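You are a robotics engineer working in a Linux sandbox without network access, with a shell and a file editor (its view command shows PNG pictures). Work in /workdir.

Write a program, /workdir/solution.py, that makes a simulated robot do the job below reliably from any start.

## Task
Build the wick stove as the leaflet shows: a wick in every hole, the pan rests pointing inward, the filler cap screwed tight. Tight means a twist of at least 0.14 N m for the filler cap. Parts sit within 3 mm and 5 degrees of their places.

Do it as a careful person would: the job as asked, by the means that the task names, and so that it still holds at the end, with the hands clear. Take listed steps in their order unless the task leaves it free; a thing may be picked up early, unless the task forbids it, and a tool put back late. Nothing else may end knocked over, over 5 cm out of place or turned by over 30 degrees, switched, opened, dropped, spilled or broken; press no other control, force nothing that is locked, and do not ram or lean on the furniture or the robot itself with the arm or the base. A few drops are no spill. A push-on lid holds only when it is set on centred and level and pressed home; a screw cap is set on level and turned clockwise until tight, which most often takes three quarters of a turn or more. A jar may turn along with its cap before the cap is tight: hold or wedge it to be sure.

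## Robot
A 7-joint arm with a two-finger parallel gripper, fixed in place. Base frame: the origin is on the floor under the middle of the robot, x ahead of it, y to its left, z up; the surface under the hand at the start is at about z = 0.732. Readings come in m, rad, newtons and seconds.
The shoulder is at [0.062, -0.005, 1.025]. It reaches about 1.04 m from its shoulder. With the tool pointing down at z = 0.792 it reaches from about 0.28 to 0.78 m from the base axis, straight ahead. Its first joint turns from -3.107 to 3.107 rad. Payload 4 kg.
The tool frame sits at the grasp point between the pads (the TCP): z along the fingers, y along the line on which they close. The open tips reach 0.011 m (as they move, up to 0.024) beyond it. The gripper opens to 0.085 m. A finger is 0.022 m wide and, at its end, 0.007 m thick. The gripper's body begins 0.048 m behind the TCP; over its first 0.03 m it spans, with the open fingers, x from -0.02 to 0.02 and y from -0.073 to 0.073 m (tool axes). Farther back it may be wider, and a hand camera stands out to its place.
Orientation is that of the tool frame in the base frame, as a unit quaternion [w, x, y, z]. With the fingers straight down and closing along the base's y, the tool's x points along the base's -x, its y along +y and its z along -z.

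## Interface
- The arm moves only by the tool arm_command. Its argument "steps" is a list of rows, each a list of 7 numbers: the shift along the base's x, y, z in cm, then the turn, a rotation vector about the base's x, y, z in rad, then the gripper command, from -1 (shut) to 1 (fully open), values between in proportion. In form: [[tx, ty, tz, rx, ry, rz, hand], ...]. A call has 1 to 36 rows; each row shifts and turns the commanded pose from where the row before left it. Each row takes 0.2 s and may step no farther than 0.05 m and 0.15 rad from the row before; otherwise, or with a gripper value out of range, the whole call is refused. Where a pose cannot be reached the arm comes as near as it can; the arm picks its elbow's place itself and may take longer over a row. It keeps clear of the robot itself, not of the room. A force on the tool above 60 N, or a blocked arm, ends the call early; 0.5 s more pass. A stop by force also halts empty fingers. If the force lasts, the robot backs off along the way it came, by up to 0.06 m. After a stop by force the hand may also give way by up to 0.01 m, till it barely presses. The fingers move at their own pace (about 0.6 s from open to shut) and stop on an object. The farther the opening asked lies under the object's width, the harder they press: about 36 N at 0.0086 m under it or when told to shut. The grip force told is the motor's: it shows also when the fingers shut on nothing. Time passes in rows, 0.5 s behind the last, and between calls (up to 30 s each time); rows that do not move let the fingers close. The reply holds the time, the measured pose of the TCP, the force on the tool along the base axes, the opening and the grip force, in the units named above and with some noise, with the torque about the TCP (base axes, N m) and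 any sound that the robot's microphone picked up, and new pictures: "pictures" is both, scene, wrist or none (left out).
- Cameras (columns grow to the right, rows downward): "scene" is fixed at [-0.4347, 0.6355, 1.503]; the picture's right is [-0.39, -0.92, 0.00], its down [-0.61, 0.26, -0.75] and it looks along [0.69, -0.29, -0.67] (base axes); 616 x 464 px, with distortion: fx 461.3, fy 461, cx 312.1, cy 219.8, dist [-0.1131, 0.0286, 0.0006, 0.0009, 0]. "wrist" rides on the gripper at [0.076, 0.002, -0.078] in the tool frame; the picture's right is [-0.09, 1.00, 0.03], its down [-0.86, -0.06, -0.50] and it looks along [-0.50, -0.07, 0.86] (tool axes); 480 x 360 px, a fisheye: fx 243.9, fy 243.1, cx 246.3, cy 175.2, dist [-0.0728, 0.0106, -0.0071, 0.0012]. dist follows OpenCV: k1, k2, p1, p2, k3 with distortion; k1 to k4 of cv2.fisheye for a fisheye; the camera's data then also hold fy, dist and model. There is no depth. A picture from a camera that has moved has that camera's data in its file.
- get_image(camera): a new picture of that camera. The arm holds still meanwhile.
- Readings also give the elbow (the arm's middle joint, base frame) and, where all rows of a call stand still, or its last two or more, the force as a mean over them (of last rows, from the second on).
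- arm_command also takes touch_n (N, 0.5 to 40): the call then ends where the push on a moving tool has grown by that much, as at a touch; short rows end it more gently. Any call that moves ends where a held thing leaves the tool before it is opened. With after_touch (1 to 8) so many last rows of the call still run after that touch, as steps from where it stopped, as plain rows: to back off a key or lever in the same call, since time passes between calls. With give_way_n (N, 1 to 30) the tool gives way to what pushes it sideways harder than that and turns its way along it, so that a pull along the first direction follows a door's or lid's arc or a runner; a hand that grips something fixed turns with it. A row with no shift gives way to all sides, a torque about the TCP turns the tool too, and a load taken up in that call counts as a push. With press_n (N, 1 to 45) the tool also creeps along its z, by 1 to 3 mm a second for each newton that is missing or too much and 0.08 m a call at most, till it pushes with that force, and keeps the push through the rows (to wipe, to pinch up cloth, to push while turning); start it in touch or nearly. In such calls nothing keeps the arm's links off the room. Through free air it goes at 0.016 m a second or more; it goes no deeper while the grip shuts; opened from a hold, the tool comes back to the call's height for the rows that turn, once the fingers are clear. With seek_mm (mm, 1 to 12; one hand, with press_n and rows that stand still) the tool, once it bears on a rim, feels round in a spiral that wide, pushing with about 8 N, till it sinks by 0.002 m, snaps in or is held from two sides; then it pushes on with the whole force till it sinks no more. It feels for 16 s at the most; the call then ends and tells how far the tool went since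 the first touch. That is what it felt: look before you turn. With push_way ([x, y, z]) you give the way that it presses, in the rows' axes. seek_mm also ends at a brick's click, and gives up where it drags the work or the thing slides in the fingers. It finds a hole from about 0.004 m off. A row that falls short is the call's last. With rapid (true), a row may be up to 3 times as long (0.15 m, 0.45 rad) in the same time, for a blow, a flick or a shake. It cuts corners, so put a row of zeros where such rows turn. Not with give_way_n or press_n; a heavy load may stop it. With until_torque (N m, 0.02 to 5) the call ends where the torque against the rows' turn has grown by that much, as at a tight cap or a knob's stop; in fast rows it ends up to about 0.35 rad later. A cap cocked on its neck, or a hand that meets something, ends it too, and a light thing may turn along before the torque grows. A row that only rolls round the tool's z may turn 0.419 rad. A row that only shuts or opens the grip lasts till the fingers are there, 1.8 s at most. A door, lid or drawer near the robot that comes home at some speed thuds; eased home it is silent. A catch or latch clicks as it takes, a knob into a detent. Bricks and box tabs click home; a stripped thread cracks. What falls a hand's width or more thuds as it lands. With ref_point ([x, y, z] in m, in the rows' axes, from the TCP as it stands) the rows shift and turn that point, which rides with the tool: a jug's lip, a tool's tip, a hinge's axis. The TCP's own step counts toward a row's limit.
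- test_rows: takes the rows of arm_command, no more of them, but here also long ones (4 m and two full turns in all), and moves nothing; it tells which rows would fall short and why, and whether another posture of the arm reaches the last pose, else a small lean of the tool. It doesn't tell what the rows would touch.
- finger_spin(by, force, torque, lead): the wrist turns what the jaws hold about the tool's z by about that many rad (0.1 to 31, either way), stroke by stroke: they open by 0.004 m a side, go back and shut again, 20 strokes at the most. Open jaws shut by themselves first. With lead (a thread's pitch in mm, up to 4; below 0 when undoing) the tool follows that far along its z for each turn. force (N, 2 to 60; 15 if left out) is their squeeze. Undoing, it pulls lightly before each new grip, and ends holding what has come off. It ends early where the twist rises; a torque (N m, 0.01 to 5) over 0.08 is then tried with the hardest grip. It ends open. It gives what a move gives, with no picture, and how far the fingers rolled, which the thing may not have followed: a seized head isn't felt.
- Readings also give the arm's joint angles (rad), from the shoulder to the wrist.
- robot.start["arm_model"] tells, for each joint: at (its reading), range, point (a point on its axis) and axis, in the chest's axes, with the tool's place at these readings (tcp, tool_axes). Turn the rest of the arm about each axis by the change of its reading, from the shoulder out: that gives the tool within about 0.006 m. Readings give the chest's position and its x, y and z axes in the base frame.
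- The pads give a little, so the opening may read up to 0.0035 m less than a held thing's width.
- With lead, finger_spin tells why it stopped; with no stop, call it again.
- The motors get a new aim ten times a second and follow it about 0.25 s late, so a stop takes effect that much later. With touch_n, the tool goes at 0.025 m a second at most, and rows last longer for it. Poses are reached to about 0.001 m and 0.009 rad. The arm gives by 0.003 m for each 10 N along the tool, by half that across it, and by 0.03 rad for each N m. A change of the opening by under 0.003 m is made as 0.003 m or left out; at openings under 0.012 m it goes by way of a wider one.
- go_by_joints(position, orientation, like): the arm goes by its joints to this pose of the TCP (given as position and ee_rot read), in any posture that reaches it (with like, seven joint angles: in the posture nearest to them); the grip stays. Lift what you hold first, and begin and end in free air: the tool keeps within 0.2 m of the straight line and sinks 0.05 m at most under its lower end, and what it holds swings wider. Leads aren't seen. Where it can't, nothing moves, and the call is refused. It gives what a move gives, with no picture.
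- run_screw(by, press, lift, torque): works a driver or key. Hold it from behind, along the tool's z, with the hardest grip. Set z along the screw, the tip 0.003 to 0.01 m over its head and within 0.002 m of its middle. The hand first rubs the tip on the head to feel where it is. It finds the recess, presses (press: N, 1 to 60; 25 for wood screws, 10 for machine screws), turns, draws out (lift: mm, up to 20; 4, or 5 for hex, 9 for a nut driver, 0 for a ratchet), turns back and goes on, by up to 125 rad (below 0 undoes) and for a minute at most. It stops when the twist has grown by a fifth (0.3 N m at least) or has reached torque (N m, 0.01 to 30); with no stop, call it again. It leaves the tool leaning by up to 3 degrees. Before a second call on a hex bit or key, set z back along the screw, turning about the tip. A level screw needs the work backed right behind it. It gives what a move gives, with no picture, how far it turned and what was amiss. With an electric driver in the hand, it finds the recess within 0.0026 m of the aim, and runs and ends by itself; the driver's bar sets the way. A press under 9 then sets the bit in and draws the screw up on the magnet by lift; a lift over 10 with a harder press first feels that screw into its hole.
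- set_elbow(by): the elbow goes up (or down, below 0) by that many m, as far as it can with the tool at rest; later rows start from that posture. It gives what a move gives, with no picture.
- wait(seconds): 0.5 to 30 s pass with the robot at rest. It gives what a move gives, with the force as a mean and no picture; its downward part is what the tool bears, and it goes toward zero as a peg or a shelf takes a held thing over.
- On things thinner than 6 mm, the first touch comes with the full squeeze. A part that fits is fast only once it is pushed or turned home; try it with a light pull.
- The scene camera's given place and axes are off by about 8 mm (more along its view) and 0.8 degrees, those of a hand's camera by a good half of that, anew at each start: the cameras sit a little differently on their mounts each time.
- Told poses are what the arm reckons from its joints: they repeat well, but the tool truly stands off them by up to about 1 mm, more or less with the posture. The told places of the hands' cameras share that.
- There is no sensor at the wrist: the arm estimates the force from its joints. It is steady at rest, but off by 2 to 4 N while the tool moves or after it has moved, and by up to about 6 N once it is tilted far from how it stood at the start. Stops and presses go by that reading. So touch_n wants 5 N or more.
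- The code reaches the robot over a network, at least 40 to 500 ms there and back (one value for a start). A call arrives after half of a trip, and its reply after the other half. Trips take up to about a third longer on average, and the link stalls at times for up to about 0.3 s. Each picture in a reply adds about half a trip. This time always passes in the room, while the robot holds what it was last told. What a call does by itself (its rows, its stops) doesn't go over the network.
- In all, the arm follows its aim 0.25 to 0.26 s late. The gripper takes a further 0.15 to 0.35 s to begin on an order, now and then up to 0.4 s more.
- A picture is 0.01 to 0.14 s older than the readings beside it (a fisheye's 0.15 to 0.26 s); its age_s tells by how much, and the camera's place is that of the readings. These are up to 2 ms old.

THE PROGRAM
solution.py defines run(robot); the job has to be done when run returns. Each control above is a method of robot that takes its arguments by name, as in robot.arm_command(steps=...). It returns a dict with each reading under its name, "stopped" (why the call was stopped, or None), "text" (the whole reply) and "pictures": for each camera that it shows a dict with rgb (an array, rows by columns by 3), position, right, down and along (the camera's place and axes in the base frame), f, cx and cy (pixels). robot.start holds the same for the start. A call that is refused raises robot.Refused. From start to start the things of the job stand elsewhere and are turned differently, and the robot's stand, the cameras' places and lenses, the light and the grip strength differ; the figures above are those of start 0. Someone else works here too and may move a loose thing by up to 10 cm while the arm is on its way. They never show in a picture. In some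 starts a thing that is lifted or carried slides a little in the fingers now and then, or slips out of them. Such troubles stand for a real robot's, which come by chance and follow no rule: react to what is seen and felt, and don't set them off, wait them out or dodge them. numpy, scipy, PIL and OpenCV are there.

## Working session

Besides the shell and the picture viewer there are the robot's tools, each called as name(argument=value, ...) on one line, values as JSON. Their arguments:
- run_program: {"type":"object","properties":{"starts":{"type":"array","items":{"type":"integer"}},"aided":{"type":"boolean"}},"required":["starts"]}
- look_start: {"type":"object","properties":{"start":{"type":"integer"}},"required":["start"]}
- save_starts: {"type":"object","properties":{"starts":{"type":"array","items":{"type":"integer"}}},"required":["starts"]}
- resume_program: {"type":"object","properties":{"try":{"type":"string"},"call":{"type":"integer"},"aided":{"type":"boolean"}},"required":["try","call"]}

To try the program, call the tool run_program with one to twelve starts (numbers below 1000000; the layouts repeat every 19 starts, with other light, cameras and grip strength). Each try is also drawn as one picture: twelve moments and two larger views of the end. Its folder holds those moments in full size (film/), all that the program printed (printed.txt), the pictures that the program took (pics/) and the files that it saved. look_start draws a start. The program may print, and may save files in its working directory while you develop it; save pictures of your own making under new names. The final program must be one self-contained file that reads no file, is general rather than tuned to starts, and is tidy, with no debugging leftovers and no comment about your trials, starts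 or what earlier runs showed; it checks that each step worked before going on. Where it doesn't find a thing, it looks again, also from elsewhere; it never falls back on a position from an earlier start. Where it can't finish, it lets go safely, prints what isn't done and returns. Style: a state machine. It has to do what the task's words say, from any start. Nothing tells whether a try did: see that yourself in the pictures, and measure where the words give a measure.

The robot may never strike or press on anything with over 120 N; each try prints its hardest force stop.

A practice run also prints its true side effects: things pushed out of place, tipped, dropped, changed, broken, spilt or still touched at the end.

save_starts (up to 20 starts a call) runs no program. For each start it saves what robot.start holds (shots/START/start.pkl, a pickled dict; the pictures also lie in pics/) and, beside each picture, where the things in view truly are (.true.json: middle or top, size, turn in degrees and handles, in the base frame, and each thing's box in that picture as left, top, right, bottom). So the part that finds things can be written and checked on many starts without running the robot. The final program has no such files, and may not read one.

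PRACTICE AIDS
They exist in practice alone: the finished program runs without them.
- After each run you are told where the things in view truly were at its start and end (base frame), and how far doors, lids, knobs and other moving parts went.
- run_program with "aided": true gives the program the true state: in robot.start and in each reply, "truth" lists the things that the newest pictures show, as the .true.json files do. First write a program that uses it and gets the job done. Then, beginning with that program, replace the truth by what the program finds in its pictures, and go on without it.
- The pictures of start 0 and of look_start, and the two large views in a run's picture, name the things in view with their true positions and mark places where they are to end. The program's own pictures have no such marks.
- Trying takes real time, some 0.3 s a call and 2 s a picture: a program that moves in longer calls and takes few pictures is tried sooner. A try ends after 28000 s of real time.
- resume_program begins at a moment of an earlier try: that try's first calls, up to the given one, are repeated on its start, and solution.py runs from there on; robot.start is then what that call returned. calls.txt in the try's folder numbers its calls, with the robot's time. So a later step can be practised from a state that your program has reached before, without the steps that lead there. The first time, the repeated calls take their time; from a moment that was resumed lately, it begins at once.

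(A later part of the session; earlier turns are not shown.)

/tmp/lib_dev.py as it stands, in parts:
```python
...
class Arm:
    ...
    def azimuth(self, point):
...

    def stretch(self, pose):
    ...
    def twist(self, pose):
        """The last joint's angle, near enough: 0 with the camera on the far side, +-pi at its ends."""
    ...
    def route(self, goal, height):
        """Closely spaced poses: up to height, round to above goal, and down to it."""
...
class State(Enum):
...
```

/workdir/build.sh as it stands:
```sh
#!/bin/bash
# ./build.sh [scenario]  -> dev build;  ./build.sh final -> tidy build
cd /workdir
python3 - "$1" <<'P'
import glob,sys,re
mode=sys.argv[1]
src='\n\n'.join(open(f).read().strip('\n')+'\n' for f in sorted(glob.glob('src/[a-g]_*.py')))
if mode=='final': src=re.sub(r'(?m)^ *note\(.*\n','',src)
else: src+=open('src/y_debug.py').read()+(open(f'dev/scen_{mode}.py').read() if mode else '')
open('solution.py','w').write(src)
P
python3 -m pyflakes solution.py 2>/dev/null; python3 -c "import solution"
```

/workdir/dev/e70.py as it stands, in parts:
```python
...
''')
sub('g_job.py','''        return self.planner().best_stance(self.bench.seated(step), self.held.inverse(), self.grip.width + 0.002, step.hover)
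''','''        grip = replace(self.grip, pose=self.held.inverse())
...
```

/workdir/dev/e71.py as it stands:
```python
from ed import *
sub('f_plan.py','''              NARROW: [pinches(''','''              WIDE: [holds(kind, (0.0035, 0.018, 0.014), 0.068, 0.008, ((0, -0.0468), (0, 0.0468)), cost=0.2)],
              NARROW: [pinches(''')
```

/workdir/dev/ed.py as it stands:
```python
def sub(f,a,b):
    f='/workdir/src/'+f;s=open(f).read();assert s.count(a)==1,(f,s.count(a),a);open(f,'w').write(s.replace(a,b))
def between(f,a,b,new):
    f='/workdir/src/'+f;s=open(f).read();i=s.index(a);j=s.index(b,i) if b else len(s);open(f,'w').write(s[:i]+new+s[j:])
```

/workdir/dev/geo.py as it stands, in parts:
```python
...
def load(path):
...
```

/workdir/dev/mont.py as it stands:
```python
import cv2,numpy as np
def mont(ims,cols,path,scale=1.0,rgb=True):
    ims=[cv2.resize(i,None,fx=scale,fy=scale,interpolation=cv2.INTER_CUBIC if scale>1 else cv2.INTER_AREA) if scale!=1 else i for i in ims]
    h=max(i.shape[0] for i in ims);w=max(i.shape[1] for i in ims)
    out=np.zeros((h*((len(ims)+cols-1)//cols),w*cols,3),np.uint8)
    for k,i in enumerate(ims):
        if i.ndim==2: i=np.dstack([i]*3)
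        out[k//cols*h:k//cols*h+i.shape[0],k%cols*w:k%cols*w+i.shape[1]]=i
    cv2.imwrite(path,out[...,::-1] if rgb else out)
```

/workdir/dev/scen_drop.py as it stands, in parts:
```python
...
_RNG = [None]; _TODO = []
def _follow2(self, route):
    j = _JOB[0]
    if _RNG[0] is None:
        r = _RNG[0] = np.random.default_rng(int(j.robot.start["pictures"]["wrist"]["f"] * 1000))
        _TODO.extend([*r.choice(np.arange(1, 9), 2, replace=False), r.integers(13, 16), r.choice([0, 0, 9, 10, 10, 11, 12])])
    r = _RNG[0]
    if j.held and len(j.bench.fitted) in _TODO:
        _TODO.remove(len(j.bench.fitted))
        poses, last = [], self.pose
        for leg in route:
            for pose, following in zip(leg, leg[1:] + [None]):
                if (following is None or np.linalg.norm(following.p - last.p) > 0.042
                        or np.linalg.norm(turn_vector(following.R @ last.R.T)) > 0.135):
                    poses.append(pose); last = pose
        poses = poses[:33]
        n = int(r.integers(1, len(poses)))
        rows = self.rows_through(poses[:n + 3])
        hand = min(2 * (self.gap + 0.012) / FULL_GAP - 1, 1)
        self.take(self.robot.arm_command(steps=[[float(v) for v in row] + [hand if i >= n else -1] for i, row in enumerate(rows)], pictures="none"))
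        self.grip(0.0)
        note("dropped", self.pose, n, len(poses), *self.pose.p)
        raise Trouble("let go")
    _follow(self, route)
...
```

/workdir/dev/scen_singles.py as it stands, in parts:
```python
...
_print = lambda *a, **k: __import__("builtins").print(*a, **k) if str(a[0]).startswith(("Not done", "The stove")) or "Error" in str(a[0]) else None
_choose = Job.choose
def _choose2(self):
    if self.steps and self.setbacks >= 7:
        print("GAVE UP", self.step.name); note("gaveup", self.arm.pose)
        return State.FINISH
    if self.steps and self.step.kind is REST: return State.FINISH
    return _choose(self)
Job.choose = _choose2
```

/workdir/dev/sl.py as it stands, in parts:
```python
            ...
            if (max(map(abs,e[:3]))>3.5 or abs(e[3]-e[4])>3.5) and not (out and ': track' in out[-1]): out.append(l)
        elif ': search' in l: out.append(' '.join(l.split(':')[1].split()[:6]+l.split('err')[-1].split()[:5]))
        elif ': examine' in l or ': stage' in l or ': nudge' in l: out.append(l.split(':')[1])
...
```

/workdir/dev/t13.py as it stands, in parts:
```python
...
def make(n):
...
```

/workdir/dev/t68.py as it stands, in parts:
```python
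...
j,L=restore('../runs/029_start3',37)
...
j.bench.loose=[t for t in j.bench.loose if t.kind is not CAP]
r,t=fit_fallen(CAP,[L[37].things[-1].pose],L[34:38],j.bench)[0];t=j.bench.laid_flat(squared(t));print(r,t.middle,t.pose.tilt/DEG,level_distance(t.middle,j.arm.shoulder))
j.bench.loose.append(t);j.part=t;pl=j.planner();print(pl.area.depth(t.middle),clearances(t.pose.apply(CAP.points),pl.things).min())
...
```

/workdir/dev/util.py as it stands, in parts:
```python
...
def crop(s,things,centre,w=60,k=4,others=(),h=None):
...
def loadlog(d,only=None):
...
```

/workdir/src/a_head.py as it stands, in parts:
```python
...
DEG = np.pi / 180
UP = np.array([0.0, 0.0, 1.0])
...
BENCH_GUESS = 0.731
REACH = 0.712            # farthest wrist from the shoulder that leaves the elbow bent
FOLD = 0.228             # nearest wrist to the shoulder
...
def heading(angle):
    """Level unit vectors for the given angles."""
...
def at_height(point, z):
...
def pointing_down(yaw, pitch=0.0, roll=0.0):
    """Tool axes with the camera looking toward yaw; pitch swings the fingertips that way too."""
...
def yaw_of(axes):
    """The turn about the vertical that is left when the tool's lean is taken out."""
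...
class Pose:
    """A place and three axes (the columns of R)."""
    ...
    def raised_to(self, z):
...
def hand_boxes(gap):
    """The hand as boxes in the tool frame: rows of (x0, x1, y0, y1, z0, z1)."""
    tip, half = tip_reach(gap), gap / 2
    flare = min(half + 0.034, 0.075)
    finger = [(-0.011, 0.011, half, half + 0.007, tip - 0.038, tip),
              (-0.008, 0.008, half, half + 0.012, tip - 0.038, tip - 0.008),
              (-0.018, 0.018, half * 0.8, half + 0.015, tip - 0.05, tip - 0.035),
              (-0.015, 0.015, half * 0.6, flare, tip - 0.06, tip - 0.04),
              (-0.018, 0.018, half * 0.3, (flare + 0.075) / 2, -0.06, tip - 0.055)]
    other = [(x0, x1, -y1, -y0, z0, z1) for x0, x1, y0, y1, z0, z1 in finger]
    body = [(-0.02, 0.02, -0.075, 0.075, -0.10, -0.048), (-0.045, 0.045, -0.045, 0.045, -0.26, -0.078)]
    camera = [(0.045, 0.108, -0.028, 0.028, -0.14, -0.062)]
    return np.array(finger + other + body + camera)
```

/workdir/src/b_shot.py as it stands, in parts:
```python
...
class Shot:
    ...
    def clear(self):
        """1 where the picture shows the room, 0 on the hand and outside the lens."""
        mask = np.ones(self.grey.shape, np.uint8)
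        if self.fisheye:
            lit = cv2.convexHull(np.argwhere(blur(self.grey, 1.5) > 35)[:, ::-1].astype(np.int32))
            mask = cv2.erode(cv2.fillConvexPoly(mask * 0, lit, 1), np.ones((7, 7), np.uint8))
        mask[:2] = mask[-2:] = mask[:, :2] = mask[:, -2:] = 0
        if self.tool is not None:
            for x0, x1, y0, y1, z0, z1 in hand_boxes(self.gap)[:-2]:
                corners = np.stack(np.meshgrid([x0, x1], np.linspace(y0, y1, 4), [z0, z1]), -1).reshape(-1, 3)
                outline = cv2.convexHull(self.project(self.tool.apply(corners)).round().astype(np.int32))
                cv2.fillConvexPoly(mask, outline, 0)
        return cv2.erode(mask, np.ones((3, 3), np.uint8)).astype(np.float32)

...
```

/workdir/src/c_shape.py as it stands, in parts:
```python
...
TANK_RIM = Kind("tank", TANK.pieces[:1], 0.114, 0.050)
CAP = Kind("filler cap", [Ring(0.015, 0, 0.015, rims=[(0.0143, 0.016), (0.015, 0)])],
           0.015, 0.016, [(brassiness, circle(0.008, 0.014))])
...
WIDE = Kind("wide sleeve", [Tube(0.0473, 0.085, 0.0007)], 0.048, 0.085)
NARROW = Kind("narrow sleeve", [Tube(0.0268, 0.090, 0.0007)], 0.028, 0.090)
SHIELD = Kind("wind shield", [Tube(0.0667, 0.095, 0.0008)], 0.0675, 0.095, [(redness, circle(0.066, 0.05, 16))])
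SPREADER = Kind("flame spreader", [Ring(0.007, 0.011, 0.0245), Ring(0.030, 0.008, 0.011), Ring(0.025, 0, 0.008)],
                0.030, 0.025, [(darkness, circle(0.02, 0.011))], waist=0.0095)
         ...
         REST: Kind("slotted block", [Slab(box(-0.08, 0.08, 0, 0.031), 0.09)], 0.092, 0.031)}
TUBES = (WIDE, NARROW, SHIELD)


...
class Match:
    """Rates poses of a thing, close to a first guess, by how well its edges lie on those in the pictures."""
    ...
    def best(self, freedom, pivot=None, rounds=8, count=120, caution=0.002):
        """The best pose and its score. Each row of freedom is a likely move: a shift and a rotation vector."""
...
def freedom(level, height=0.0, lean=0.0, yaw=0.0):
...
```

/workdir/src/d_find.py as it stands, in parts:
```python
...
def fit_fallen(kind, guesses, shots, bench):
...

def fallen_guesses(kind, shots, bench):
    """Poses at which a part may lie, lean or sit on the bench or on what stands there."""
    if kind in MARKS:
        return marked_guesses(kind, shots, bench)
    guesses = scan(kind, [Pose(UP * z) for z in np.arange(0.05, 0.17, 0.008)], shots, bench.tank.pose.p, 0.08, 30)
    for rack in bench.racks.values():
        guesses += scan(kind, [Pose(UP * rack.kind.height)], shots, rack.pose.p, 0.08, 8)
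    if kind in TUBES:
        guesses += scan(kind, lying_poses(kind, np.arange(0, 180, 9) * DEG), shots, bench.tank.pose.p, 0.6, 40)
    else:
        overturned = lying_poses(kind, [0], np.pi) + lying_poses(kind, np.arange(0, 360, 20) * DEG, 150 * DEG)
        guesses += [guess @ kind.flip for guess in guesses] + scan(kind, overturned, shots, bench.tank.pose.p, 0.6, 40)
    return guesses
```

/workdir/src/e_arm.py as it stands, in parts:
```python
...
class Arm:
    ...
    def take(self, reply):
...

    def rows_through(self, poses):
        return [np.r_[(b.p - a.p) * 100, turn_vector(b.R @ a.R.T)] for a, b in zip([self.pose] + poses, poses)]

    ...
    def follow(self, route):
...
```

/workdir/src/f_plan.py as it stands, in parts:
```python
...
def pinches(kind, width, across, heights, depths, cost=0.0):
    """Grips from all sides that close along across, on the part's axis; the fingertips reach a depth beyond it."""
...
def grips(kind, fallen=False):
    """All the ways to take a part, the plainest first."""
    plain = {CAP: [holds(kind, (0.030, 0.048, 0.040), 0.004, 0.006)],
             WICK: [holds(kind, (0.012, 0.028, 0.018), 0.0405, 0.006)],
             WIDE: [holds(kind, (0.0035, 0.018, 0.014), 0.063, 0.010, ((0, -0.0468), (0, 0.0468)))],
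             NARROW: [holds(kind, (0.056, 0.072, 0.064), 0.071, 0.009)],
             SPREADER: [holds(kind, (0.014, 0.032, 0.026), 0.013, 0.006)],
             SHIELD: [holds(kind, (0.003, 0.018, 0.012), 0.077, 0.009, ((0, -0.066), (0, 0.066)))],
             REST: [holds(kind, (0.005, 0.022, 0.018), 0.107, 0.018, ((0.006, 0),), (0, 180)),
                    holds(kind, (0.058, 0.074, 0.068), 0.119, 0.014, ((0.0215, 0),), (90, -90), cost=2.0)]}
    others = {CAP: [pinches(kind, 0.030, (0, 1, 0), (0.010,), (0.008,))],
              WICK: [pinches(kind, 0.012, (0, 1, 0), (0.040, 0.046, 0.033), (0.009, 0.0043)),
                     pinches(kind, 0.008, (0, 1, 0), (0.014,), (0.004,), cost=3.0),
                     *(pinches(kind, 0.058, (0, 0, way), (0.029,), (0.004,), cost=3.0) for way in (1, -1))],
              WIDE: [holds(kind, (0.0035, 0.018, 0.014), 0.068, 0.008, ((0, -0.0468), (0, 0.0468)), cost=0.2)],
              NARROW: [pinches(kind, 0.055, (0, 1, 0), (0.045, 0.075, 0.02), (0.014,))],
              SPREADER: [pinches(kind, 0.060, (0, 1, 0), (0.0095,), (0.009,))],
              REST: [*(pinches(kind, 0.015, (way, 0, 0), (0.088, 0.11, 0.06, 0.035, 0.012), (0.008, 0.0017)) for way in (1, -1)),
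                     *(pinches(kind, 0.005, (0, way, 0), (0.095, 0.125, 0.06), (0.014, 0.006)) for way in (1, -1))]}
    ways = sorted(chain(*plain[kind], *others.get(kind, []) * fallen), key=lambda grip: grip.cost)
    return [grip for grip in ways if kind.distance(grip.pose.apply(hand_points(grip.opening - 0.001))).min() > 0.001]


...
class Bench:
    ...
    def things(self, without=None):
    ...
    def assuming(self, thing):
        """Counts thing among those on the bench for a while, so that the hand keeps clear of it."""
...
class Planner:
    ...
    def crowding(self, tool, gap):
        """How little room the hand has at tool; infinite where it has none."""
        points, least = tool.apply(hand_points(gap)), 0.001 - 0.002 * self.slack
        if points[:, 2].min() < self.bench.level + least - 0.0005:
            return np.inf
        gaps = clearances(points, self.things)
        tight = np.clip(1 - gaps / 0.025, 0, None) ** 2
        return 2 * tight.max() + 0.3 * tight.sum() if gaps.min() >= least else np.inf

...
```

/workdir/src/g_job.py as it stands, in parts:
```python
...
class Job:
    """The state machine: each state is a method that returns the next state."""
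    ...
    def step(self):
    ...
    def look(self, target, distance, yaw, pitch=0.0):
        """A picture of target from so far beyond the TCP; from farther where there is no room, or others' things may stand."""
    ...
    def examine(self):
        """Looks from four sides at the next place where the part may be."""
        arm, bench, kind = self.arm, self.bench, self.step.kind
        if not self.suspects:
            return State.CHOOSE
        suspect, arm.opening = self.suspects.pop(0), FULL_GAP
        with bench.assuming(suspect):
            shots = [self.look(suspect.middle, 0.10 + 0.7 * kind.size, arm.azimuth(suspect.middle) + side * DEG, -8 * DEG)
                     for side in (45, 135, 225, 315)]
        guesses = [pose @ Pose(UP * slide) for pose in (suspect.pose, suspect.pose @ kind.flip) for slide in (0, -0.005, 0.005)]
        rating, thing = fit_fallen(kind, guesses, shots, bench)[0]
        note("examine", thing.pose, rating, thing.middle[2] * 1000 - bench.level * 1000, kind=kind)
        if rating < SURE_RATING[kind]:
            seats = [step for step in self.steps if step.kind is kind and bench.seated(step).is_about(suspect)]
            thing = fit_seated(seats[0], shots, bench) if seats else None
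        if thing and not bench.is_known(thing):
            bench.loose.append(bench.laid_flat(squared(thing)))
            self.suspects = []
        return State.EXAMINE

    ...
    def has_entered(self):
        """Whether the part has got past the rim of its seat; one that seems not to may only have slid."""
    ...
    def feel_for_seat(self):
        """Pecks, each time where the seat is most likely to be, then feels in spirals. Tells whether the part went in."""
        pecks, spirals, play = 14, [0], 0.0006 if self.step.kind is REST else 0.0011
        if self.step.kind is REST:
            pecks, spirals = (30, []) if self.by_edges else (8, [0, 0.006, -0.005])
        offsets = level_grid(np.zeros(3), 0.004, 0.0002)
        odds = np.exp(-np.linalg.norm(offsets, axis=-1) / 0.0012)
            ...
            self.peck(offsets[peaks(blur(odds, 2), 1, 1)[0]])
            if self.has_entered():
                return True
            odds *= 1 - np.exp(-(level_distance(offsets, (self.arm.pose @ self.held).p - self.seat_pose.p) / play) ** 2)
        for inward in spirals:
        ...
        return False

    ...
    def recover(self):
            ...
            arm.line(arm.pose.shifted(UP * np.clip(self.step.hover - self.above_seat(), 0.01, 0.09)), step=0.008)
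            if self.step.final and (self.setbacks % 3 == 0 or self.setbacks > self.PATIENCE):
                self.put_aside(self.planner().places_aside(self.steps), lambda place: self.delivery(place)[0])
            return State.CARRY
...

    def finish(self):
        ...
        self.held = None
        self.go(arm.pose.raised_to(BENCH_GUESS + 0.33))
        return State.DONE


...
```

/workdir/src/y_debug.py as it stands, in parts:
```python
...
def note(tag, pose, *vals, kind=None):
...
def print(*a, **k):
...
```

View /tmp/n.png

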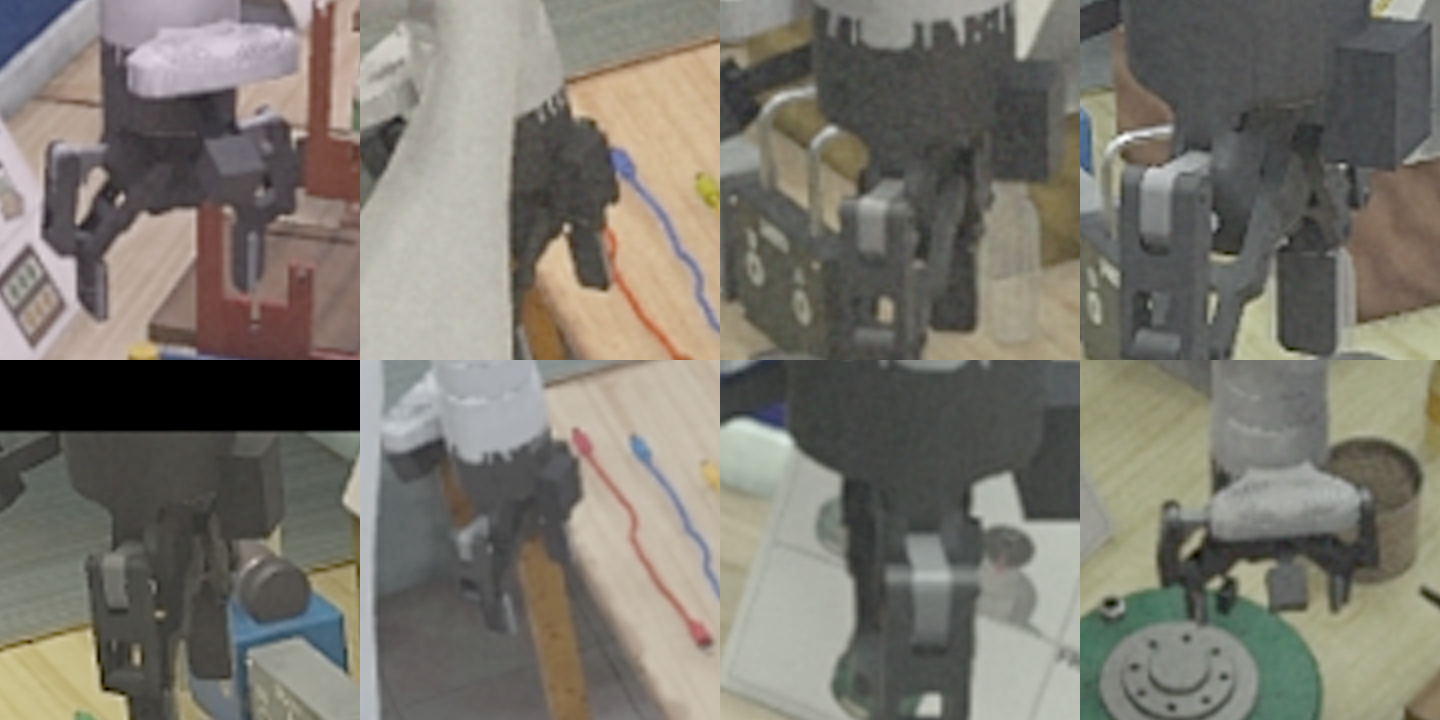

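```bash
cd /workdir/dev && cat > e72.py <<'E'
from ed import *
between('a_head.py','    body = [(-0.02, 0.02','\n\n','''    palm = [(-0.02, 0.02, -0.075, 0.075, -0.10, -0.048)]
    body = [(-0.042, 0.042, -0.044, 0.044, -0.26, -0.088), (-0.058, -0.03, -0.02, 0.02, -0.12, -0.075)]
    cameras = [(0.045, 0.11, -0.025, 0.025, -0.14, -0.067), (0.04, 0.08, -0.048, 0.048, -0.165, -0.133)]
    return np.array(finger + other + palm + body + cameras)''')
sub('b_shot.py','hand_boxes(self.gap)[:-2]','hand_boxes(self.gap)[:-4]')
sub('f_plan.py','return 2 * tight.max() + 0.3 * tight.sum() if gaps','return 1.3 * tight.max() + (0.3 * tight + tight ** 4).sum() if gaps')
sub('c_shape.py','rims=[(0.0143, 0.016), (0.015, 0)])]','rims=[(0.0143, 0.016), (0.015, 0), (0.0115, 0)])]')
sub('c_shape.py','TUBES = (WIDE, NARROW, SHIELD)\n','TUBES, DISCS = (WIDE, NARROW, SHIELD), (CAP, SPREADER)\n')
sub('d_find.py','''def fallen_guesses(''','''def fit_closely(suspect, shots, bench):
    """The rating and the part, from close pictures of a place where it may be."""
    kind = suspect.kind

    def evidence(pose):
        match = Match(kind, pose, shots, bench.things())
        return (match.best(freedom(0.0005, 0.0005))[1] - 0.25) * match.weight

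    guesses = [pose @ Pose(UP * slide) for pose in (suspect.pose, suspect.pose @ kind.flip) for slide in (0, -0.005, 0.005)]
    if kind in DISCS:
        guesses += [Pose(suspect.middle - R[:, 2] * kind.height / 2, R) for R in Rotation.random(80, 0).as_matrix()]
    rating, thing = fit_fallen(kind, guesses, shots, bench)[0]
    if kind is CAP:          # only the rim of its mouth tells its two ends apart
        thing.pose = max(thing.pose, thing.pose @ kind.flip, key=evidence)
    return rating, thing


def fallen_guesses(''')
between('g_job.py','        with bench.assuming(suspect):','        note("examine"','''        distance, pitch = 0.10 + 0.7 * kind.size, (10 if kind in DISCS else -8) * DEG
        with bench.assuming(suspect):
            shots = [self.look(suspect.middle, distance, arm.azimuth(suspect.middle) + side * DEG, pitch)
                     for side in (45, 135, 225, 315)]
        rating, thing = fit_closely(suspect, shots, bench)
''')
sub('g_job.py','''            if self.has_entered():
                return True
            odds''','''            if not self.step.entry or self.has_entered():
                return True
            odds''')
sub('g_job.py','''            if self.step.final and (self.setbacks % 3 == 0 or self.setbacks > self.PATIENCE):
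''','''            if not self.step.final or self.setbacks % 3 == 0 or self.setbacks > self.PATIENCE:
                self.steps = [step for step in self.steps if step.final]
''')
E
python3 e72.py; (OMP_NUM_THREADS=1 python3 t13.py 0 > /tmp/t13_new0.txt 2>&1 & OMP_NUM_THREADS=1 python3 t13.py 1 > /tmp/t13_new1.txt 2>&1; wait); for i in 0 1; do diff <(sed 's/ [0-9]*$//;s/ [0-9]\.[0-9]//g' /tmp/t13_old$i.txt) <(sed 's/ [0-9]*$//;s/ [0-9]\.[0-9]//g' /tmp/t13_new$i.txt); done; cat /tmp/t13_new0.txt | head -3; sed -i 's/r,t=fit_fallen(CAP,\[L\[37\].things\[-1\].pose\],L\[34:38\],j.bench)\[0\]/r,t=fit_closely(L[37].things[-1],L[34:38],j.bench)/' t68.py; OMP_NUM_THREADS=1 python3 t68.py
```

```text
 0 |wic 1.9 0 |wic 2.5 0 |wid 0.1 0 |nar 1.0 0 |fla 0.8 0 |win 2.1 0 |pan 1.3 0w5 |pan 1.3 0w5 |pan 0.3 0w5 14
 2 |wic 1.8 0 |wic 2.6 4 |wid 0.4 8 |nar 2.4 24 |fla 1.0 4 |win 2.3 0 |pan 2.4 20w5 |pan 0.4 0w5 |pan 0.4 0w5 9
 4 |wic 1.8 0 |wic 2.6 4 |wid 0.5 8 |nar 2.4 24 |fla 1.4 12 |win 2.2 0 |pan 3.5 8w58 |pan 2.4 24w5 |pan 0.4 0w5 10
[]
0.4846504382340558 [0.5542 0.132  0.7408] 179.98417316037202 0.5153114958527916
0.013858192987669327 0.011127088173520025
16 [inf, inf, inf, inf, inf, inf, inf, inf, inf, inf, inf, inf, inf, inf, inf, inf] [1.9, 2.7, 5.8, inf, inf, inf, inf, 2.4, 2.2, 2.8, 2.4, inf, 2.2, 2.8, 2.4, 2.8]
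```

```bash
cd /workdir/dev && python3 - <<'E'
from ed import *
sub('f_plan.py','pinches(kind, 0.030, (0, 1, 0), (0.010,), (0.008,))','pinches(kind, 0.030, (0, 1, 0), (0.010, 0.006), (0.007,))')
E
OMP_NUM_THREADS=1 python3 t68.py | tail -1; python3 - <<'E'
s=open('/workdir/dev/scen_drop.py').read()
a=s.index('        _TODO.extend');b=s.index('    r = _RNG[0]\n')
s=s[:a]+'''        _TODO.extend(["filler cap"] * 5)
'''+s[b:]
s=s.replace('''    if j.held and len(j.bench.fitted) in _TODO:
        _TODO.remove(len(j.bench.fitted))''','''    if j.held and j.step.final and j.step.name in _TODO and len(route[1]) > 5:
        _TODO.remove(j.step.name); j.setbacks = 0; j.bench.misses = []''')
s+='''_choose = Job.choose
def _choose2(self):
    if self.steps and self.setbacks >= 6:
        print("GAVE UP", self.step.name)
        return State.FINISH
    return _choose(self)
Job.choose = _choose2
Job.tighten = lambda self: (print("SEATED"), State.FINISH)[1]
'''
open('/workdir/dev/scen_cap.py','w').write(s)
E
cd .. && ./build.sh cap
```

```text
16 [inf, inf, inf, inf, inf, inf, inf, inf, inf, 11.7, inf, inf, inf, inf, inf, 12.0] [1.9, 2.7, 5.7, inf, inf, inf, inf, 2.4, 2.2, 2.8, 2.5, inf, 2.2, 2.8, 2.5, 2.8]
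```

run_program(starts=[3,8,9,12], aided=true)

```text
start 3: the program ran to its end; ended at 1178 s after 484 calls; force stops 0; side effects: none; picture: runs/031_start3/film.png
truly, at the start (base frame, m): stove tank middle [0.421, 0.529, 0.773], turned -62.0 degrees; stove wick middle [0.109, 0.576, 0.768], turned 78.0 degrees; stove wick middle [0.135, 0.546, 0.768], turned -3.0 degrees; stove wick middle [0.162, 0.516, 0.768], turned -109.0 degrees; stove wick middle [0.188, 0.486, 0.768], turned 76.0 degrees; stove wick middle [0.142, 0.605, 0.768], turned 118.0 degrees; stove wick middle [0.168, 0.575, 0.768], turned -88.0 degrees; stove wick middle [0.195, 0.545, 0.768], turned -51.0 degrees; stove wick middle [0.221, 0.515, 0.768], turned -149.0 degrees; wide flame sleeve middle [0.607, 0.388, 0.776], turned -89.0 degrees; narrow flame sleeve middle [0.344, 0.759, 0.778], turned -13.0 degrees; wind shield middle [0.109, 0.731, 0.781], turned -34.0 degrees; flame spreader middle [0.274, 0.668, 0.746], turned -167.0 degrees; pan rest middle [0.518, 0.298, 0.81], turned -148.0 degrees; pan rest middle [0.548, 0.251, 0.81], turned -148.0 degrees; pan rest middle [0.577, 0.204, 0.81], turned -148.0 degrees
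truly, at the end (base frame, m): stove tank middle [0.42, 0.528, 0.773], turned -62.0 degrees; stove wick middle [0.109, 0.576, 0.768], turned 78.0 degrees; stove wick middle [0.135, 0.546, 0.768], turned -3.0 degrees; stove wick middle [0.162, 0.516, 0.768], turned -109.0 degrees; stove wick middle [0.188, 0.486, 0.768], turned 76.0 degrees; stove wick middle [0.142, 0.605, 0.768], turned 118.0 degrees; stove wick middle [0.168, 0.575, 0.768], turned -88.0 degrees; stove wick middle [0.195, 0.545, 0.768], turned -51.0 degrees; stove wick middle [0.221, 0.515, 0.768], turned -149.0 degrees; wide flame sleeve middle [0.607, 0.388, 0.776], turned -89.0 degrees; narrow flame sleeve middle [0.344, 0.759, 0.778], turned -13.0 degrees; wind shield middle [0.109, 0.731, 0.781], turned -34.0 degrees; flame spreader middle [0.274, 0.668, 0.746], turned -167.0 degrees; pan rest middle [0.518, 0.298, 0.81], turned -148.0 degrees; pan rest middle [0.548, 0.251, 0.81], turned -148.0 degrees; pan rest middle [0.577, 0.204, 0.81], turned -148.0 degrees
Not done: filler cap, wick 1, wick 2, wick 3, wick 4, wick 5, wick 6, wick 7, wick 8, wide sleeve, narrow sleeve, flame spreader, wind shield, pan rest 1, pan rest 2, pan rest 3

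start 8: the program ran to its end; ended at 251 s after 114 calls; force stops 0; side effects: none; picture: runs/031_start8/film.png
truly, at the start (base frame, m): stove tank middle [0.482, 0.46, 0.77], turned -27.0 degrees; stove wick middle [0.131, 0.539, 0.765], turned -89.0 degrees; stove wick middle [0.169, 0.527, 0.765], turned 59.0 degrees; stove wick middle [0.207, 0.515, 0.765], turned -39.0 degrees; stove wick middle [0.245, 0.503, 0.765], turned -36.0 degrees; stove wick middle [0.145, 0.581, 0.765], turned 71.0 degrees; stove wick middle [0.183, 0.569, 0.765], turned -83.0 degrees; stove wick middle [0.221, 0.557, 0.765], turned 171.0 degrees; stove wick middle [0.259, 0.545, 0.765], turned -29.0 degrees; wide flame sleeve middle [0.353, 0.646, 0.772], turned 107.0 degrees; narrow flame sleeve middle [0.259, 0.726, 0.775], turned -157.0 degrees; wind shield middle [0.756, 0.325, 0.777], turned 31.0 degrees; flame spreader middle [0.388, 0.306, 0.742], turned 17.0 degrees; pan rest middle [0.546, 0.206, 0.807], turned -119.0 degrees; pan rest middle [0.594, 0.179, 0.807], turned -119.0 degrees; pan rest middle [0.642, 0.152, 0.807], turned -119.0 degrees
truly, at the end (base frame, m): stove tank middle [0.481, 0.459, 0.77], turned -27.0 degrees; stove wick middle [0.131, 0.539, 0.765], turned -89.0 degrees; stove wick middle [0.169, 0.527, 0.765], turned 59.0 degrees; stove wick middle [0.207, 0.515, 0.765], turned -39.0 degrees; stove wick middle [0.245, 0.503, 0.765], turned -36.0 degrees; stove wick middle [0.145, 0.581, 0.765], turned 71.0 degrees; stove wick middle [0.183, 0.569, 0.765], turned -83.0 degrees; stove wick middle [0.221, 0.557, 0.765], turned 171.0 degrees; stove wick middle [0.259, 0.545, 0.765], turned -29.0 degrees; wide flame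 sleeve middle [0.353, 0.646, 0.772], turned 107.0 degrees; narrow flame sleeve middle [0.259, 0.726, 0.775], turned -157.0 degrees; wind shield middle [0.756, 0.325, 0.777], turned 31.0 degrees; flame spreader middle [0.388, 0.306, 0.742], turned 17.0 degrees; pan rest middle [0.546, 0.206, 0.807], turned -119.0 degrees; pan rest middle [0.594, 0.179, 0.807], turned -119.0 degrees; pan rest middle [0.642, 0.152, 0.807], turned -119.0 degrees
Not done: filler cap, wick 1, wick 2, wick 3, wick 4, wick 5, wick 6, wick 7, wick 8, wide sleeve, narrow sleeve, flame spreader, wind shield, pan rest 1, pan rest 2, pan rest 3

start 9: the program ran to its end; ended at 1570 s after 541 calls; force stops 0; side effects: ws cap on the floor; picture: runs/031_start9/film.png
truly, at the start (base frame, m): stove tank middle [0.435, 0.497, 0.776], turned -31.0 degrees; stove wick middle [0.095, 0.556, 0.771], turned 61.0 degrees; stove wick middle [0.13, 0.537, 0.771], turned -169.0 degrees; stove wick middle [0.165, 0.518, 0.771], turned -34.0 degrees; stove wick middle [0.2, 0.498, 0.771], turned 103.0 degrees; stove wick middle [0.117, 0.595, 0.771], turned -151.0 degrees; stove wick middle [0.152, 0.575, 0.771], turned -10.0 degrees; stove wick middle [0.187, 0.556, 0.771], turned -47.0 degrees; stove wick middle [0.222, 0.537, 0.771], turned -147.0 degrees; wide flame sleeve middle [0.297, 0.679, 0.778], turned 59.0 degrees; narrow flame sleeve middle [0.192, 0.815, 0.781], turned 0.0 degrees; wind shield middle [0.459, 0.188, 0.783], turned 71.0 degrees; flame spreader middle [0.213, 0.4, 0.748], turned 115.0 degrees; pan rest middle [0.559, 0.254, 0.813], turned -58.0 degrees; pan rest middle [0.606, 0.283, 0.813], turned -58.0 degrees; pan rest middle [0.653, 0.312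, 0.813], turned -58.0 degrees
truly, at the end (base frame, m): stove tank middle [0.435, 0.497, 0.776], turned -31.0 degrees; stove wick middle [0.095, 0.556, 0.771], turned 61.0 degrees; stove wick middle [0.13, 0.537, 0.771], turned -169.0 degrees; stove wick middle [0.165, 0.518, 0.771], turned -34.0 degrees; stove wick middle [0.2, 0.498, 0.771], turned 103.0 degrees; stove wick middle [0.117, 0.595, 0.771], turned -151.0 degrees; stove wick middle [0.152, 0.575, 0.771], turned -10.0 degrees; stove wick middle [0.187, 0.556, 0.771], turned -47.0 degrees; stove wick middle [0.222, 0.537, 0.771], turned -147.0 degrees; wide flame sleeve middle [0.297, 0.679, 0.778], turned 59.0 degrees; narrow flame sleeve middle [0.192, 0.815, 0.781], turned 0.0 degrees; wind shield middle [0.459, 0.188, 0.783], turned 71.0 degrees; flame spreader middle [0.213, 0.4, 0.748], turned 115.0 degrees; pan rest middle [0.559, 0.254, 0.813], turned -58.0 degrees; pan rest middle [0.606, 0.283, 0.813], turned -58.0 degrees; pan rest middle [0.653, 0.312, 0.813], turned -58.0 degrees
Not done: filler cap, wick 1, wick 2, wick 3, wick 4, wick 5, wick 6, wick 7, wick 8, wide sleeve, narrow sleeve, flame spreader, wind shield, pan rest 1, pan rest 2, pan rest 3

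start 12: the program ran to its end; ended at 587 s after 237 calls; force stops 0; side effects: none; picture: runs/031_start12/film.png
truly, at the start (base frame, m): stove tank middle [0.446, 0.323, 0.766], turned -46.0 degrees; stove wick middle [0.21, 0.512, 0.761], turned 152.0 degrees; stove wick middle [0.234, 0.48, 0.761], turned 170.0 degrees; stove wick middle [0.258, 0.448, 0.761], turned -146.0 degrees; stove wick middle [0.282, 0.416, 0.761], turned 25.0 degrees; stove wick middle [0.246, 0.539, 0.761], turned -131.0 degrees; stove wick middle [0.27, 0.507, 0.761], turned 59.0 degrees; stove wick middle [0.294, 0.475, 0.761], turned 160.0 degrees; stove wick middle [0.318, 0.443, 0.761], turned -139.0 degrees; wide flame sleeve middle [0.359, 0.571, 0.769], turned -64.0 degrees; narrow flame sleeve middle [0.13, 0.436, 0.771], turned -172.0 degrees; wind shield middle [0.638, 0.124, 0.774], turned -1.0 degrees; flame spreader middle [0.265, 0.317, 0.739], turned 140.0 degrees; pan rest middle [0.523, 0.016, 0.803], turned -124.0 degrees; pan rest middle [0.569, -0.015, 0.803], turned -124.0 degrees; pan rest middle [0.614, -0.046, 0.803], turned -124.0 degrees
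truly, at the end (base frame, m): stove tank middle [0.445, 0.322, 0.766], turned -46.0 degrees; stove wick middle [0.21, 0.512, 0.761], turned 152.0 degrees; stove wick middle [0.234, 0.48, 0.761], turned 170.0 degrees; stove wick middle [0.258, 0.448, 0.761], turned -146.0 degrees; stove wick middle [0.282, 0.416, 0.761], turned 25.0 degrees; stove wick middle [0.246, 0.539, 0.761], turned -131.0 degrees; stove wick middle [0.27, 0.507, 0.761], turned 59.0 degrees; stove wick middle [0.294, 0.475, 0.761], turned 160.0 degrees; stove wick middle [0.318, 0.443, 0.761], turned -139.0 degrees; wide flame sleeve middle [0.359, 0.571, 0.769], turned -64.0 degrees; narrow flame sleeve middle [0.13, 0.436, 0.771], turned -172.0 degrees; wind shield middle [0.638, 0.124, 0.774], turned -1.0 degrees; flame spreader middle [0.265, 0.317, 0.739], turned 140.0 degrees; pan rest middle [0.523, 0.016, 0.803], turned -124.0 degrees; pan rest middle [0.569, -0.015, 0.803], turned -124.0 degrees; pan rest middle [0.614, -0.046, 0.803], turned -124.0 degrees
Not done: filler cap, wick 1, wick 2, wick 3, wick 4, wick 5, wick 6, wick 7, wick 8, wide sleeve, narrow sleeve, flame spreader, wind shield, pan rest 1, pan rest 2, pan rest 3
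```

```bash
cd /workdir && sed -i "s/+l.split('err')\[-1\].split()\[:5\]))/+(l.split('err')[-1].split()[:5] if 'err' in l else [])))/" dev/sl.py; for n in 3 8 9 12; do N=24 python3 dev/sl.py runs/031_start$n | cut -c1-110; done
```

```text
== 031_start3 cpu 569 {}
  >> filler cap, carry: let go s20 c52
  search s33 c83 1.69 0.63 0.47
   examine s37 c91 0.60 69.21 | plan s37 c91 1.39 0.00 0.35 30.00
  >> filler cap, carry: let go s38 c103
  search s51 c134 1.32 0.64 0.51
   examine s55 c142 0.51 59.10
   stage s55 c142 8.86 0.20 0.03 0.01 90.00 | plan s55 c142 4.33 127.00 54.10 30.00
  >> filler cap, examine: the arm fell short s60 c176
  search s73 c207 1.43 0.60 0.55
  >> filler cap, examine: the arm fell short s76 c215
  >> filler cap, examine: the arm fell short s78 c224
  >> filler cap, examine: the arm fell short s80 c233
  search s93 c266 1.44 0.60 0.60
  >> filler cap, examine: the arm fell short s96 c274
  >> filler cap, examine: the arm fell short s98 c283
  >> filler cap, examine: the arm fell short s100 c292
  search s113 c324 1.49 0.53 0.45
  >> filler cap, examine: the arm fell short s116 c332
  >> filler cap, examine: the arm fell short s118 c342
  search s131 c373 1.24 0.58 0.46
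  >> filler cap, examine: the arm fell short s134 c381
  >> filler cap, examine: the arm fell short s136 c391
  search s149 c423 1.50 0.66 0.47
  >> filler cap, examine: the arm fell short s152 c431
== 031_start8 cpu 121 {}
  >> filler cap, carry: let go s20 c52
  search s33 c82 1.82 0.58 0.54
   examine s37 c90 0.56 68.87 | plan s37 c90 1.36 0.00 0.36 30.00
  >> SEATED s41 c113
  >> Not done: filler cap, wick 1, wick 2, wick 3, wick 4, wick 5, wick 6, wick 7, wick 8, wide sleeve, narrow
== 031_start9 cpu 950 {}
  >> filler cap, carry: let go s20 c51
  search s33 c81 1.00 0.76 0.74
   examine s37 c89 0.51 65.55
   nudge s37 c89 0.02 -0.08 0.00 24.98
  search s50 c124 1.12 0.61 0.60
   examine s54 c132 0.52 59.13
   nudge s54 c132 0.02 -0.08 0.00 22.02
  search s67 c166 0.64 0.59 0.46
   examine s71 c174 0.17 21.24
   examine s75 c183 0.35 102.50
  >> filler cap, choose: no such part is to be seen s75 c183
  search s88 c212 1.27 0.79 0.78
   examine s92 c220 0.42 14.23
   stage s92 c220 7.02 0.19 0.03 0.01 90.00 | plan s92 c220 2.95 103.00 13.00 30.00
   examine s98 c247 0.51 13.84 | plan s98 c247 2.21 37.00 53.00 30.00
  >> filler cap, carry: let go s99 c265
  search s112 c296 0.84 0.52 0.48
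   examine s116 c304 0.33 16.03
   examine s120 c314 0.30 14.47
  >> filler cap, choose: no such part is to be seen s120 c314
  search s133 c344 0.48 0.42 0.38
  >> filler cap, choose: no such part is to be seen s133 c344
  search s146 c374 0.66 0.46 0.44
   examine s150 c382 0.18 21.71
== 031_start12 cpu 301 {'filler cap': 2}
  >> filler cap, carry: let go s20 c51
  search s33 c81 1.40 0.86 0.65
   examine s37 c89 0.47 8.77
   nudge s37 c89 0.04 -0.07 0.00 20.66
  search s50 c123 1.45 0.47 0.47
   examine s54 c131 0.51 8.63
   stage s54 c131 6.20 0.18 0.08 0.01 90.00 | plan s54 c131 1.84 127.00 53.00 30.00
   examine s60 c162 0.55 15.12 | plan s60 c162 2.66 53.00 39.52 30.00
  >> filler cap, carry: let go s61 c174
  search s74 c206 1.82 0.87 0.85
   examine s78 c214 0.59 70.39 | plan s78 c214 1.34 0.00 1.69 30.00
  >> SEATED s82 c236
  >> Not done: filler cap, wick 1, wick 2, wick 3, wick 4, wick 5, wick 6, wick 7, wick 8, wide sleeve, narrow
```

```bash
cd /workdir && awk '$1>=172 && $1<=176 && $2 ~ /^t/' runs/031_start3/trace.txt | cut -c1-420; cd dev; cat > t67.py <<'E'
from util import *
rows=[]
for d,i0 in (('3',52),('9',34),('9',47),('9',89),('9',113),('9',117),('12',34),('12',57)):
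    L=loadlog(f'../runs/031_start{d}');ims=[]
    for i in range(i0,i0+4):
        s=L[i];t=s.things[-1];ims.append(crop(s,[],t.middle,w=45,k=2))
    rows.append(np.hstack(ims));print(d,i0,t.middle)
cv2.imwrite('/tmp/n.png',np.vstack([np.hstack(rows[k:k+2]) for k in range(0,8,2)])[...,::-1])
E
OMP_NUM_THREADS=1 python3 t67.py
```

```text
172 t448.3 send/follow/_follow2/go/look [0.2585, 0.4126, 0.8598] F[-1.2, 1.4, -0.6] T[-0.03, -0.24, 0.1] gap 0.0848 j7 3.061 
173 t449.2 send/rest/shoot/_shoot2/look [0.2586, 0.4126, 0.86] F[-1.1, 1.48, -0.51] T[-0.02, -0.23, 0.09] gap 0.0848 j7 3.06 
174 t450.9 send/follow/_follow2/go/look [0.2574, 0.4108, 0.8592] F[-0.1, -0.5, -2.1] T[0.17, -0.2, 0.02] gap 0.0848 j7 3.06 out of reach, approached as far as the arm can: row 3 (row 3: joint 6, 7 at its end (1 is at the shoulder); short by 0.001 m and 0.122 rad)
175 t451.8 send/line/follow/_follow2/go [0.2558, 0.4104, 0.8595] F[-0.2, -0.5, -2.0] T[0.14, -0.18, 0.03] gap 0.0848 j7 3.061 out of reach, approached as far as the arm can: row 1 (row 1: joint 6, 7 at its end (1 is at the shoulder); short by 0.001 m and 0.087 rad)
176 t452.9 send/rest/recover [0.2558, 0.4104, 0.8595] F[-0.25, -0.42, -1.97] T[0.14, -0.16, 0.02] gap 0.0848 j7 3.061 
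3 52 [0.3217 0.5371 0.7982]
9 34 [0.4197 0.4278 0.8026]
9 47 [0.1168 0.5965 0.7694]
9 89 [0.4249 0.3774 0.7481]
9 113 [0.0073 0.8012 0.7514]
9 117 [0.7769 0.106  0.7439]
12 34 [0.3509 0.233  0.7325]
12 57 [0.3654 0.1426 0.7411]
```

View /tmp/n.png

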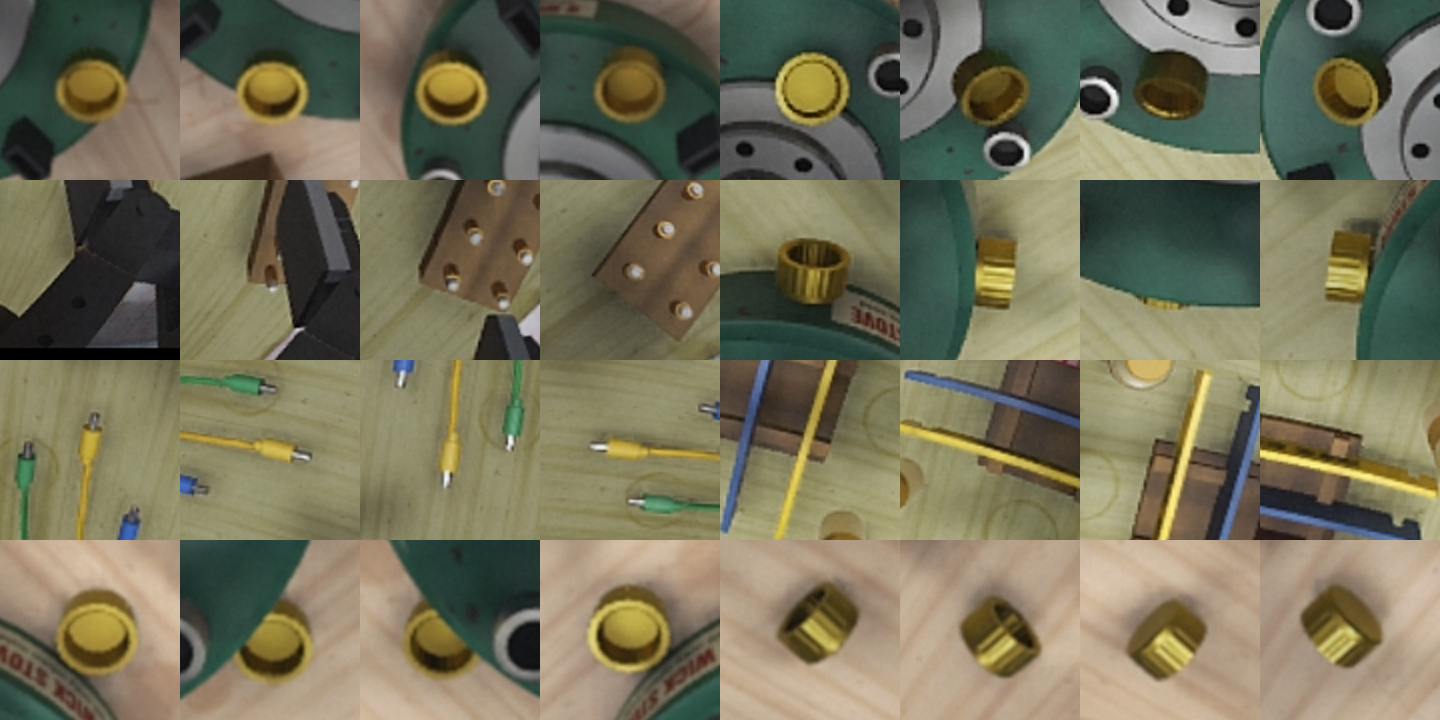

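```bash
cd /workdir/dev; cat > t72.py <<'E'
from t13 import *
L=loadlog('../runs/031_start3');j=make(3)
print(j.robot.start['arm_model']['range'])
for i in (55,56,57,58,59,60,61,62,73,74,75,76,77,78):
    s=L[i];print(i,s.tag[:16],s.tool.p,round(180-s.tool.tilt/DEG),s.r['joint angles'],round(j.arm.twist(s.tool),2),round(j.arm.stretch(s.tool),2))
E
OMP_NUM_THREADS=1 python3 t72.py; cd ..; awk '$1>=213 && $1<=214 && $2 ~ /^t/' runs/031_start3/trace.txt | cut -c1-320; grep -l "fell short" runs/*/notes.txt
```

```text
[[-3.05433, 3.05433], [-2.19911, 2.19911], [-3.05433, 3.05433], [0.03491, 2.53073], [-3.05433, 3.05433], [-2.04204, 2.04204], [-3.05433, 3.05433]]
55 look/examine [0.3173 0.5365 0.9099] 10 [0.721, 0.932, -1.03, 1.274, 0.963, 1.316, 1.707] 2.28 0.59
56 locate [0.3085 0.4785 0.8646] 54 [0.771, 0.668, -0.147, 2.332, -2.69, 0.77, 0.103] -2.6 0.31
57 carry [0.2451 0.4163 0.7708] 37 [1.538, 0.906, 0.009, 1.674, -2.435, -0.99, 0.632] -1.98 0.5
58 look/examine [0.2615 0.4042 0.8599] 10 [0.653, 0.564, -0.524, 1.878, -2.899, -0.653, 0.627] -2.26 0.44
59 look/examine [0.266  0.4104 0.8601] 10 [0.469, 0.906, -1.035, 1.578, -2.489, -1.192, 1.84] -0.71 0.52
60 look/examine [0.2586 0.4126 0.86  ] 10 [0.576, 1.035, -1.253, 1.578, -2.143, -1.471, 3.06] 0.7 0.52
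61 look/view/find_t [0.4031 0.5316 1.0424] 1 [0.759, 1.038, -1.33, 0.541, -2.042, -1.887, 1.236] -1.59 0.71
62 overlook/survey [0.0243 0.3239 1.033 ] 8 [1.065, 0.141, -0.84, 1.812, -2.887, -1.276, 1.258] -1.7 0.46
73 overlook/survey [-0.0661  0.6436  1.033 ] 9 [1.693, 0.916, -0.567, 0.553, -2.541, -1.689, 1.365] -1.64 0.71
74 look/examine [0.2584 0.4066 0.8604] 10 [0.538, 0.618, -0.714, 1.871, -2.719, -0.689, 0.468] -2.26 0.45
75 look/examine [0.2608 0.4129 0.8603] 10 [0.461, 0.948, -1.107, 1.573, -2.429, -1.234, 1.794] -0.7 0.52
76 look/examine [0.2548 0.4153 0.8601] 10 [0.576, 1.07, -1.304, 1.573, -2.107, -1.511, 3.032] 0.7 0.52
77 look/examine [0.448  0.6952 0.9715] 25 [0.784, 1.232, -1.464, 0.517, -1.862, -1.37, 0.581] -2.25 0.71
78 look/examine [0.4419 0.6857 0.9646] 23 [0.773, 1.248, -1.524, 0.541, -1.81, -1.414, 2.135] -0.67 0.71
213 t547.0 send/follow/_follow2/go/look [0.2535, 0.4138, 0.8598] F[0.2, 0.8, -2.8] T[-0.02, -0.01, -0.03] gap 0.0848 j7 3.065 out of reach, approached as far as the arm can: row 3 (row 3: joint 6, 7 at its end (1 is at the shoulder); short by 0.001 m and 0.122 rad)
214 t547.9 send/line/follow/_follow2/go [0.2521, 0.4132, 0.8598] F[0.4, 0.5, -1.4] T[0.05, 0.06, -0.06] gap 0.0848 j7 3.067 out of reach, approached as far as the arm can: row 1 (row 1: joint 6, 7 at its end (1 is at the shoulder); short by 0.001 m and 0.087 rad)
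runs/017_start5/notes.txt
runs/017_start8/notes.txt
runs/018_start101/notes.txt
runs/031_start3/notes.txt
```

```bash
cd /workdir/dev; cat > e73.py <<'E'
from ed import *
sub('e_arm.py','''    def rows_through(self''','''    def unwind(self):
        """Turns back, high above the bench, a wrist that has flipped over on its way out of a strong lean."""
        *_, roll, bend, _ = self.reply["joint angles"]
        if abs(roll) > np.pi / 2 and bend < 0:
            azimuth = self.azimuth(self.pose.p)
            pose = Pose(at_height(self.shoulder + 0.35 * heading(azimuth), ALOFT), pointing_down(yaw_of(self.pose.R)))
            self.follow(self.route(pose, ALOFT))
            x, y, z, w = Rotation.from_matrix(pointing_down(azimuth + np.pi)).as_quat().tolist()
            posture = [float(azimuth), 0.1, 0.0, 1.8, 0.0, 1.2, 0.0]
            self.take(self.robot.go_by_joints(position=pose.p.tolist(), orientation=[w, x, y, z], like=posture))

    def rows_through(self''')
sub('a_head.py','''REACH = 0.712 ''','''ALOFT = BENCH_GUESS + 0.33   # a height at which the tool is clear of everything
REACH = 0.712 ''')
sub('g_job.py','arm.pose.raised_to(BENCH_GUESS + 0.33)','arm.pose.raised_to(ALOFT)')
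E
python3 e73.py; cat > scen_unwind.py <<'E'

def run(robot):
    import pickle
    st=pickle.load(open('/workdir/shots/3/start.pkl','rb')) if False else None
    robot.start.setdefault("arm_model", {"point": [[0,0,0],[0.062,-0.005,0.0]]})
    j=Job(robot);arm=j.arm
    print(arm.reply["joint angles"],arm.pose.p)
    try: arm.unwind()
    except Exception as e: print(e)
    print(arm.reply["joint angles"],arm.pose.p,arm.reply["time_s"], arm.reply["text"][-300:])
E
cd ..; ./build.sh unwind
```

```text
(no output)
```

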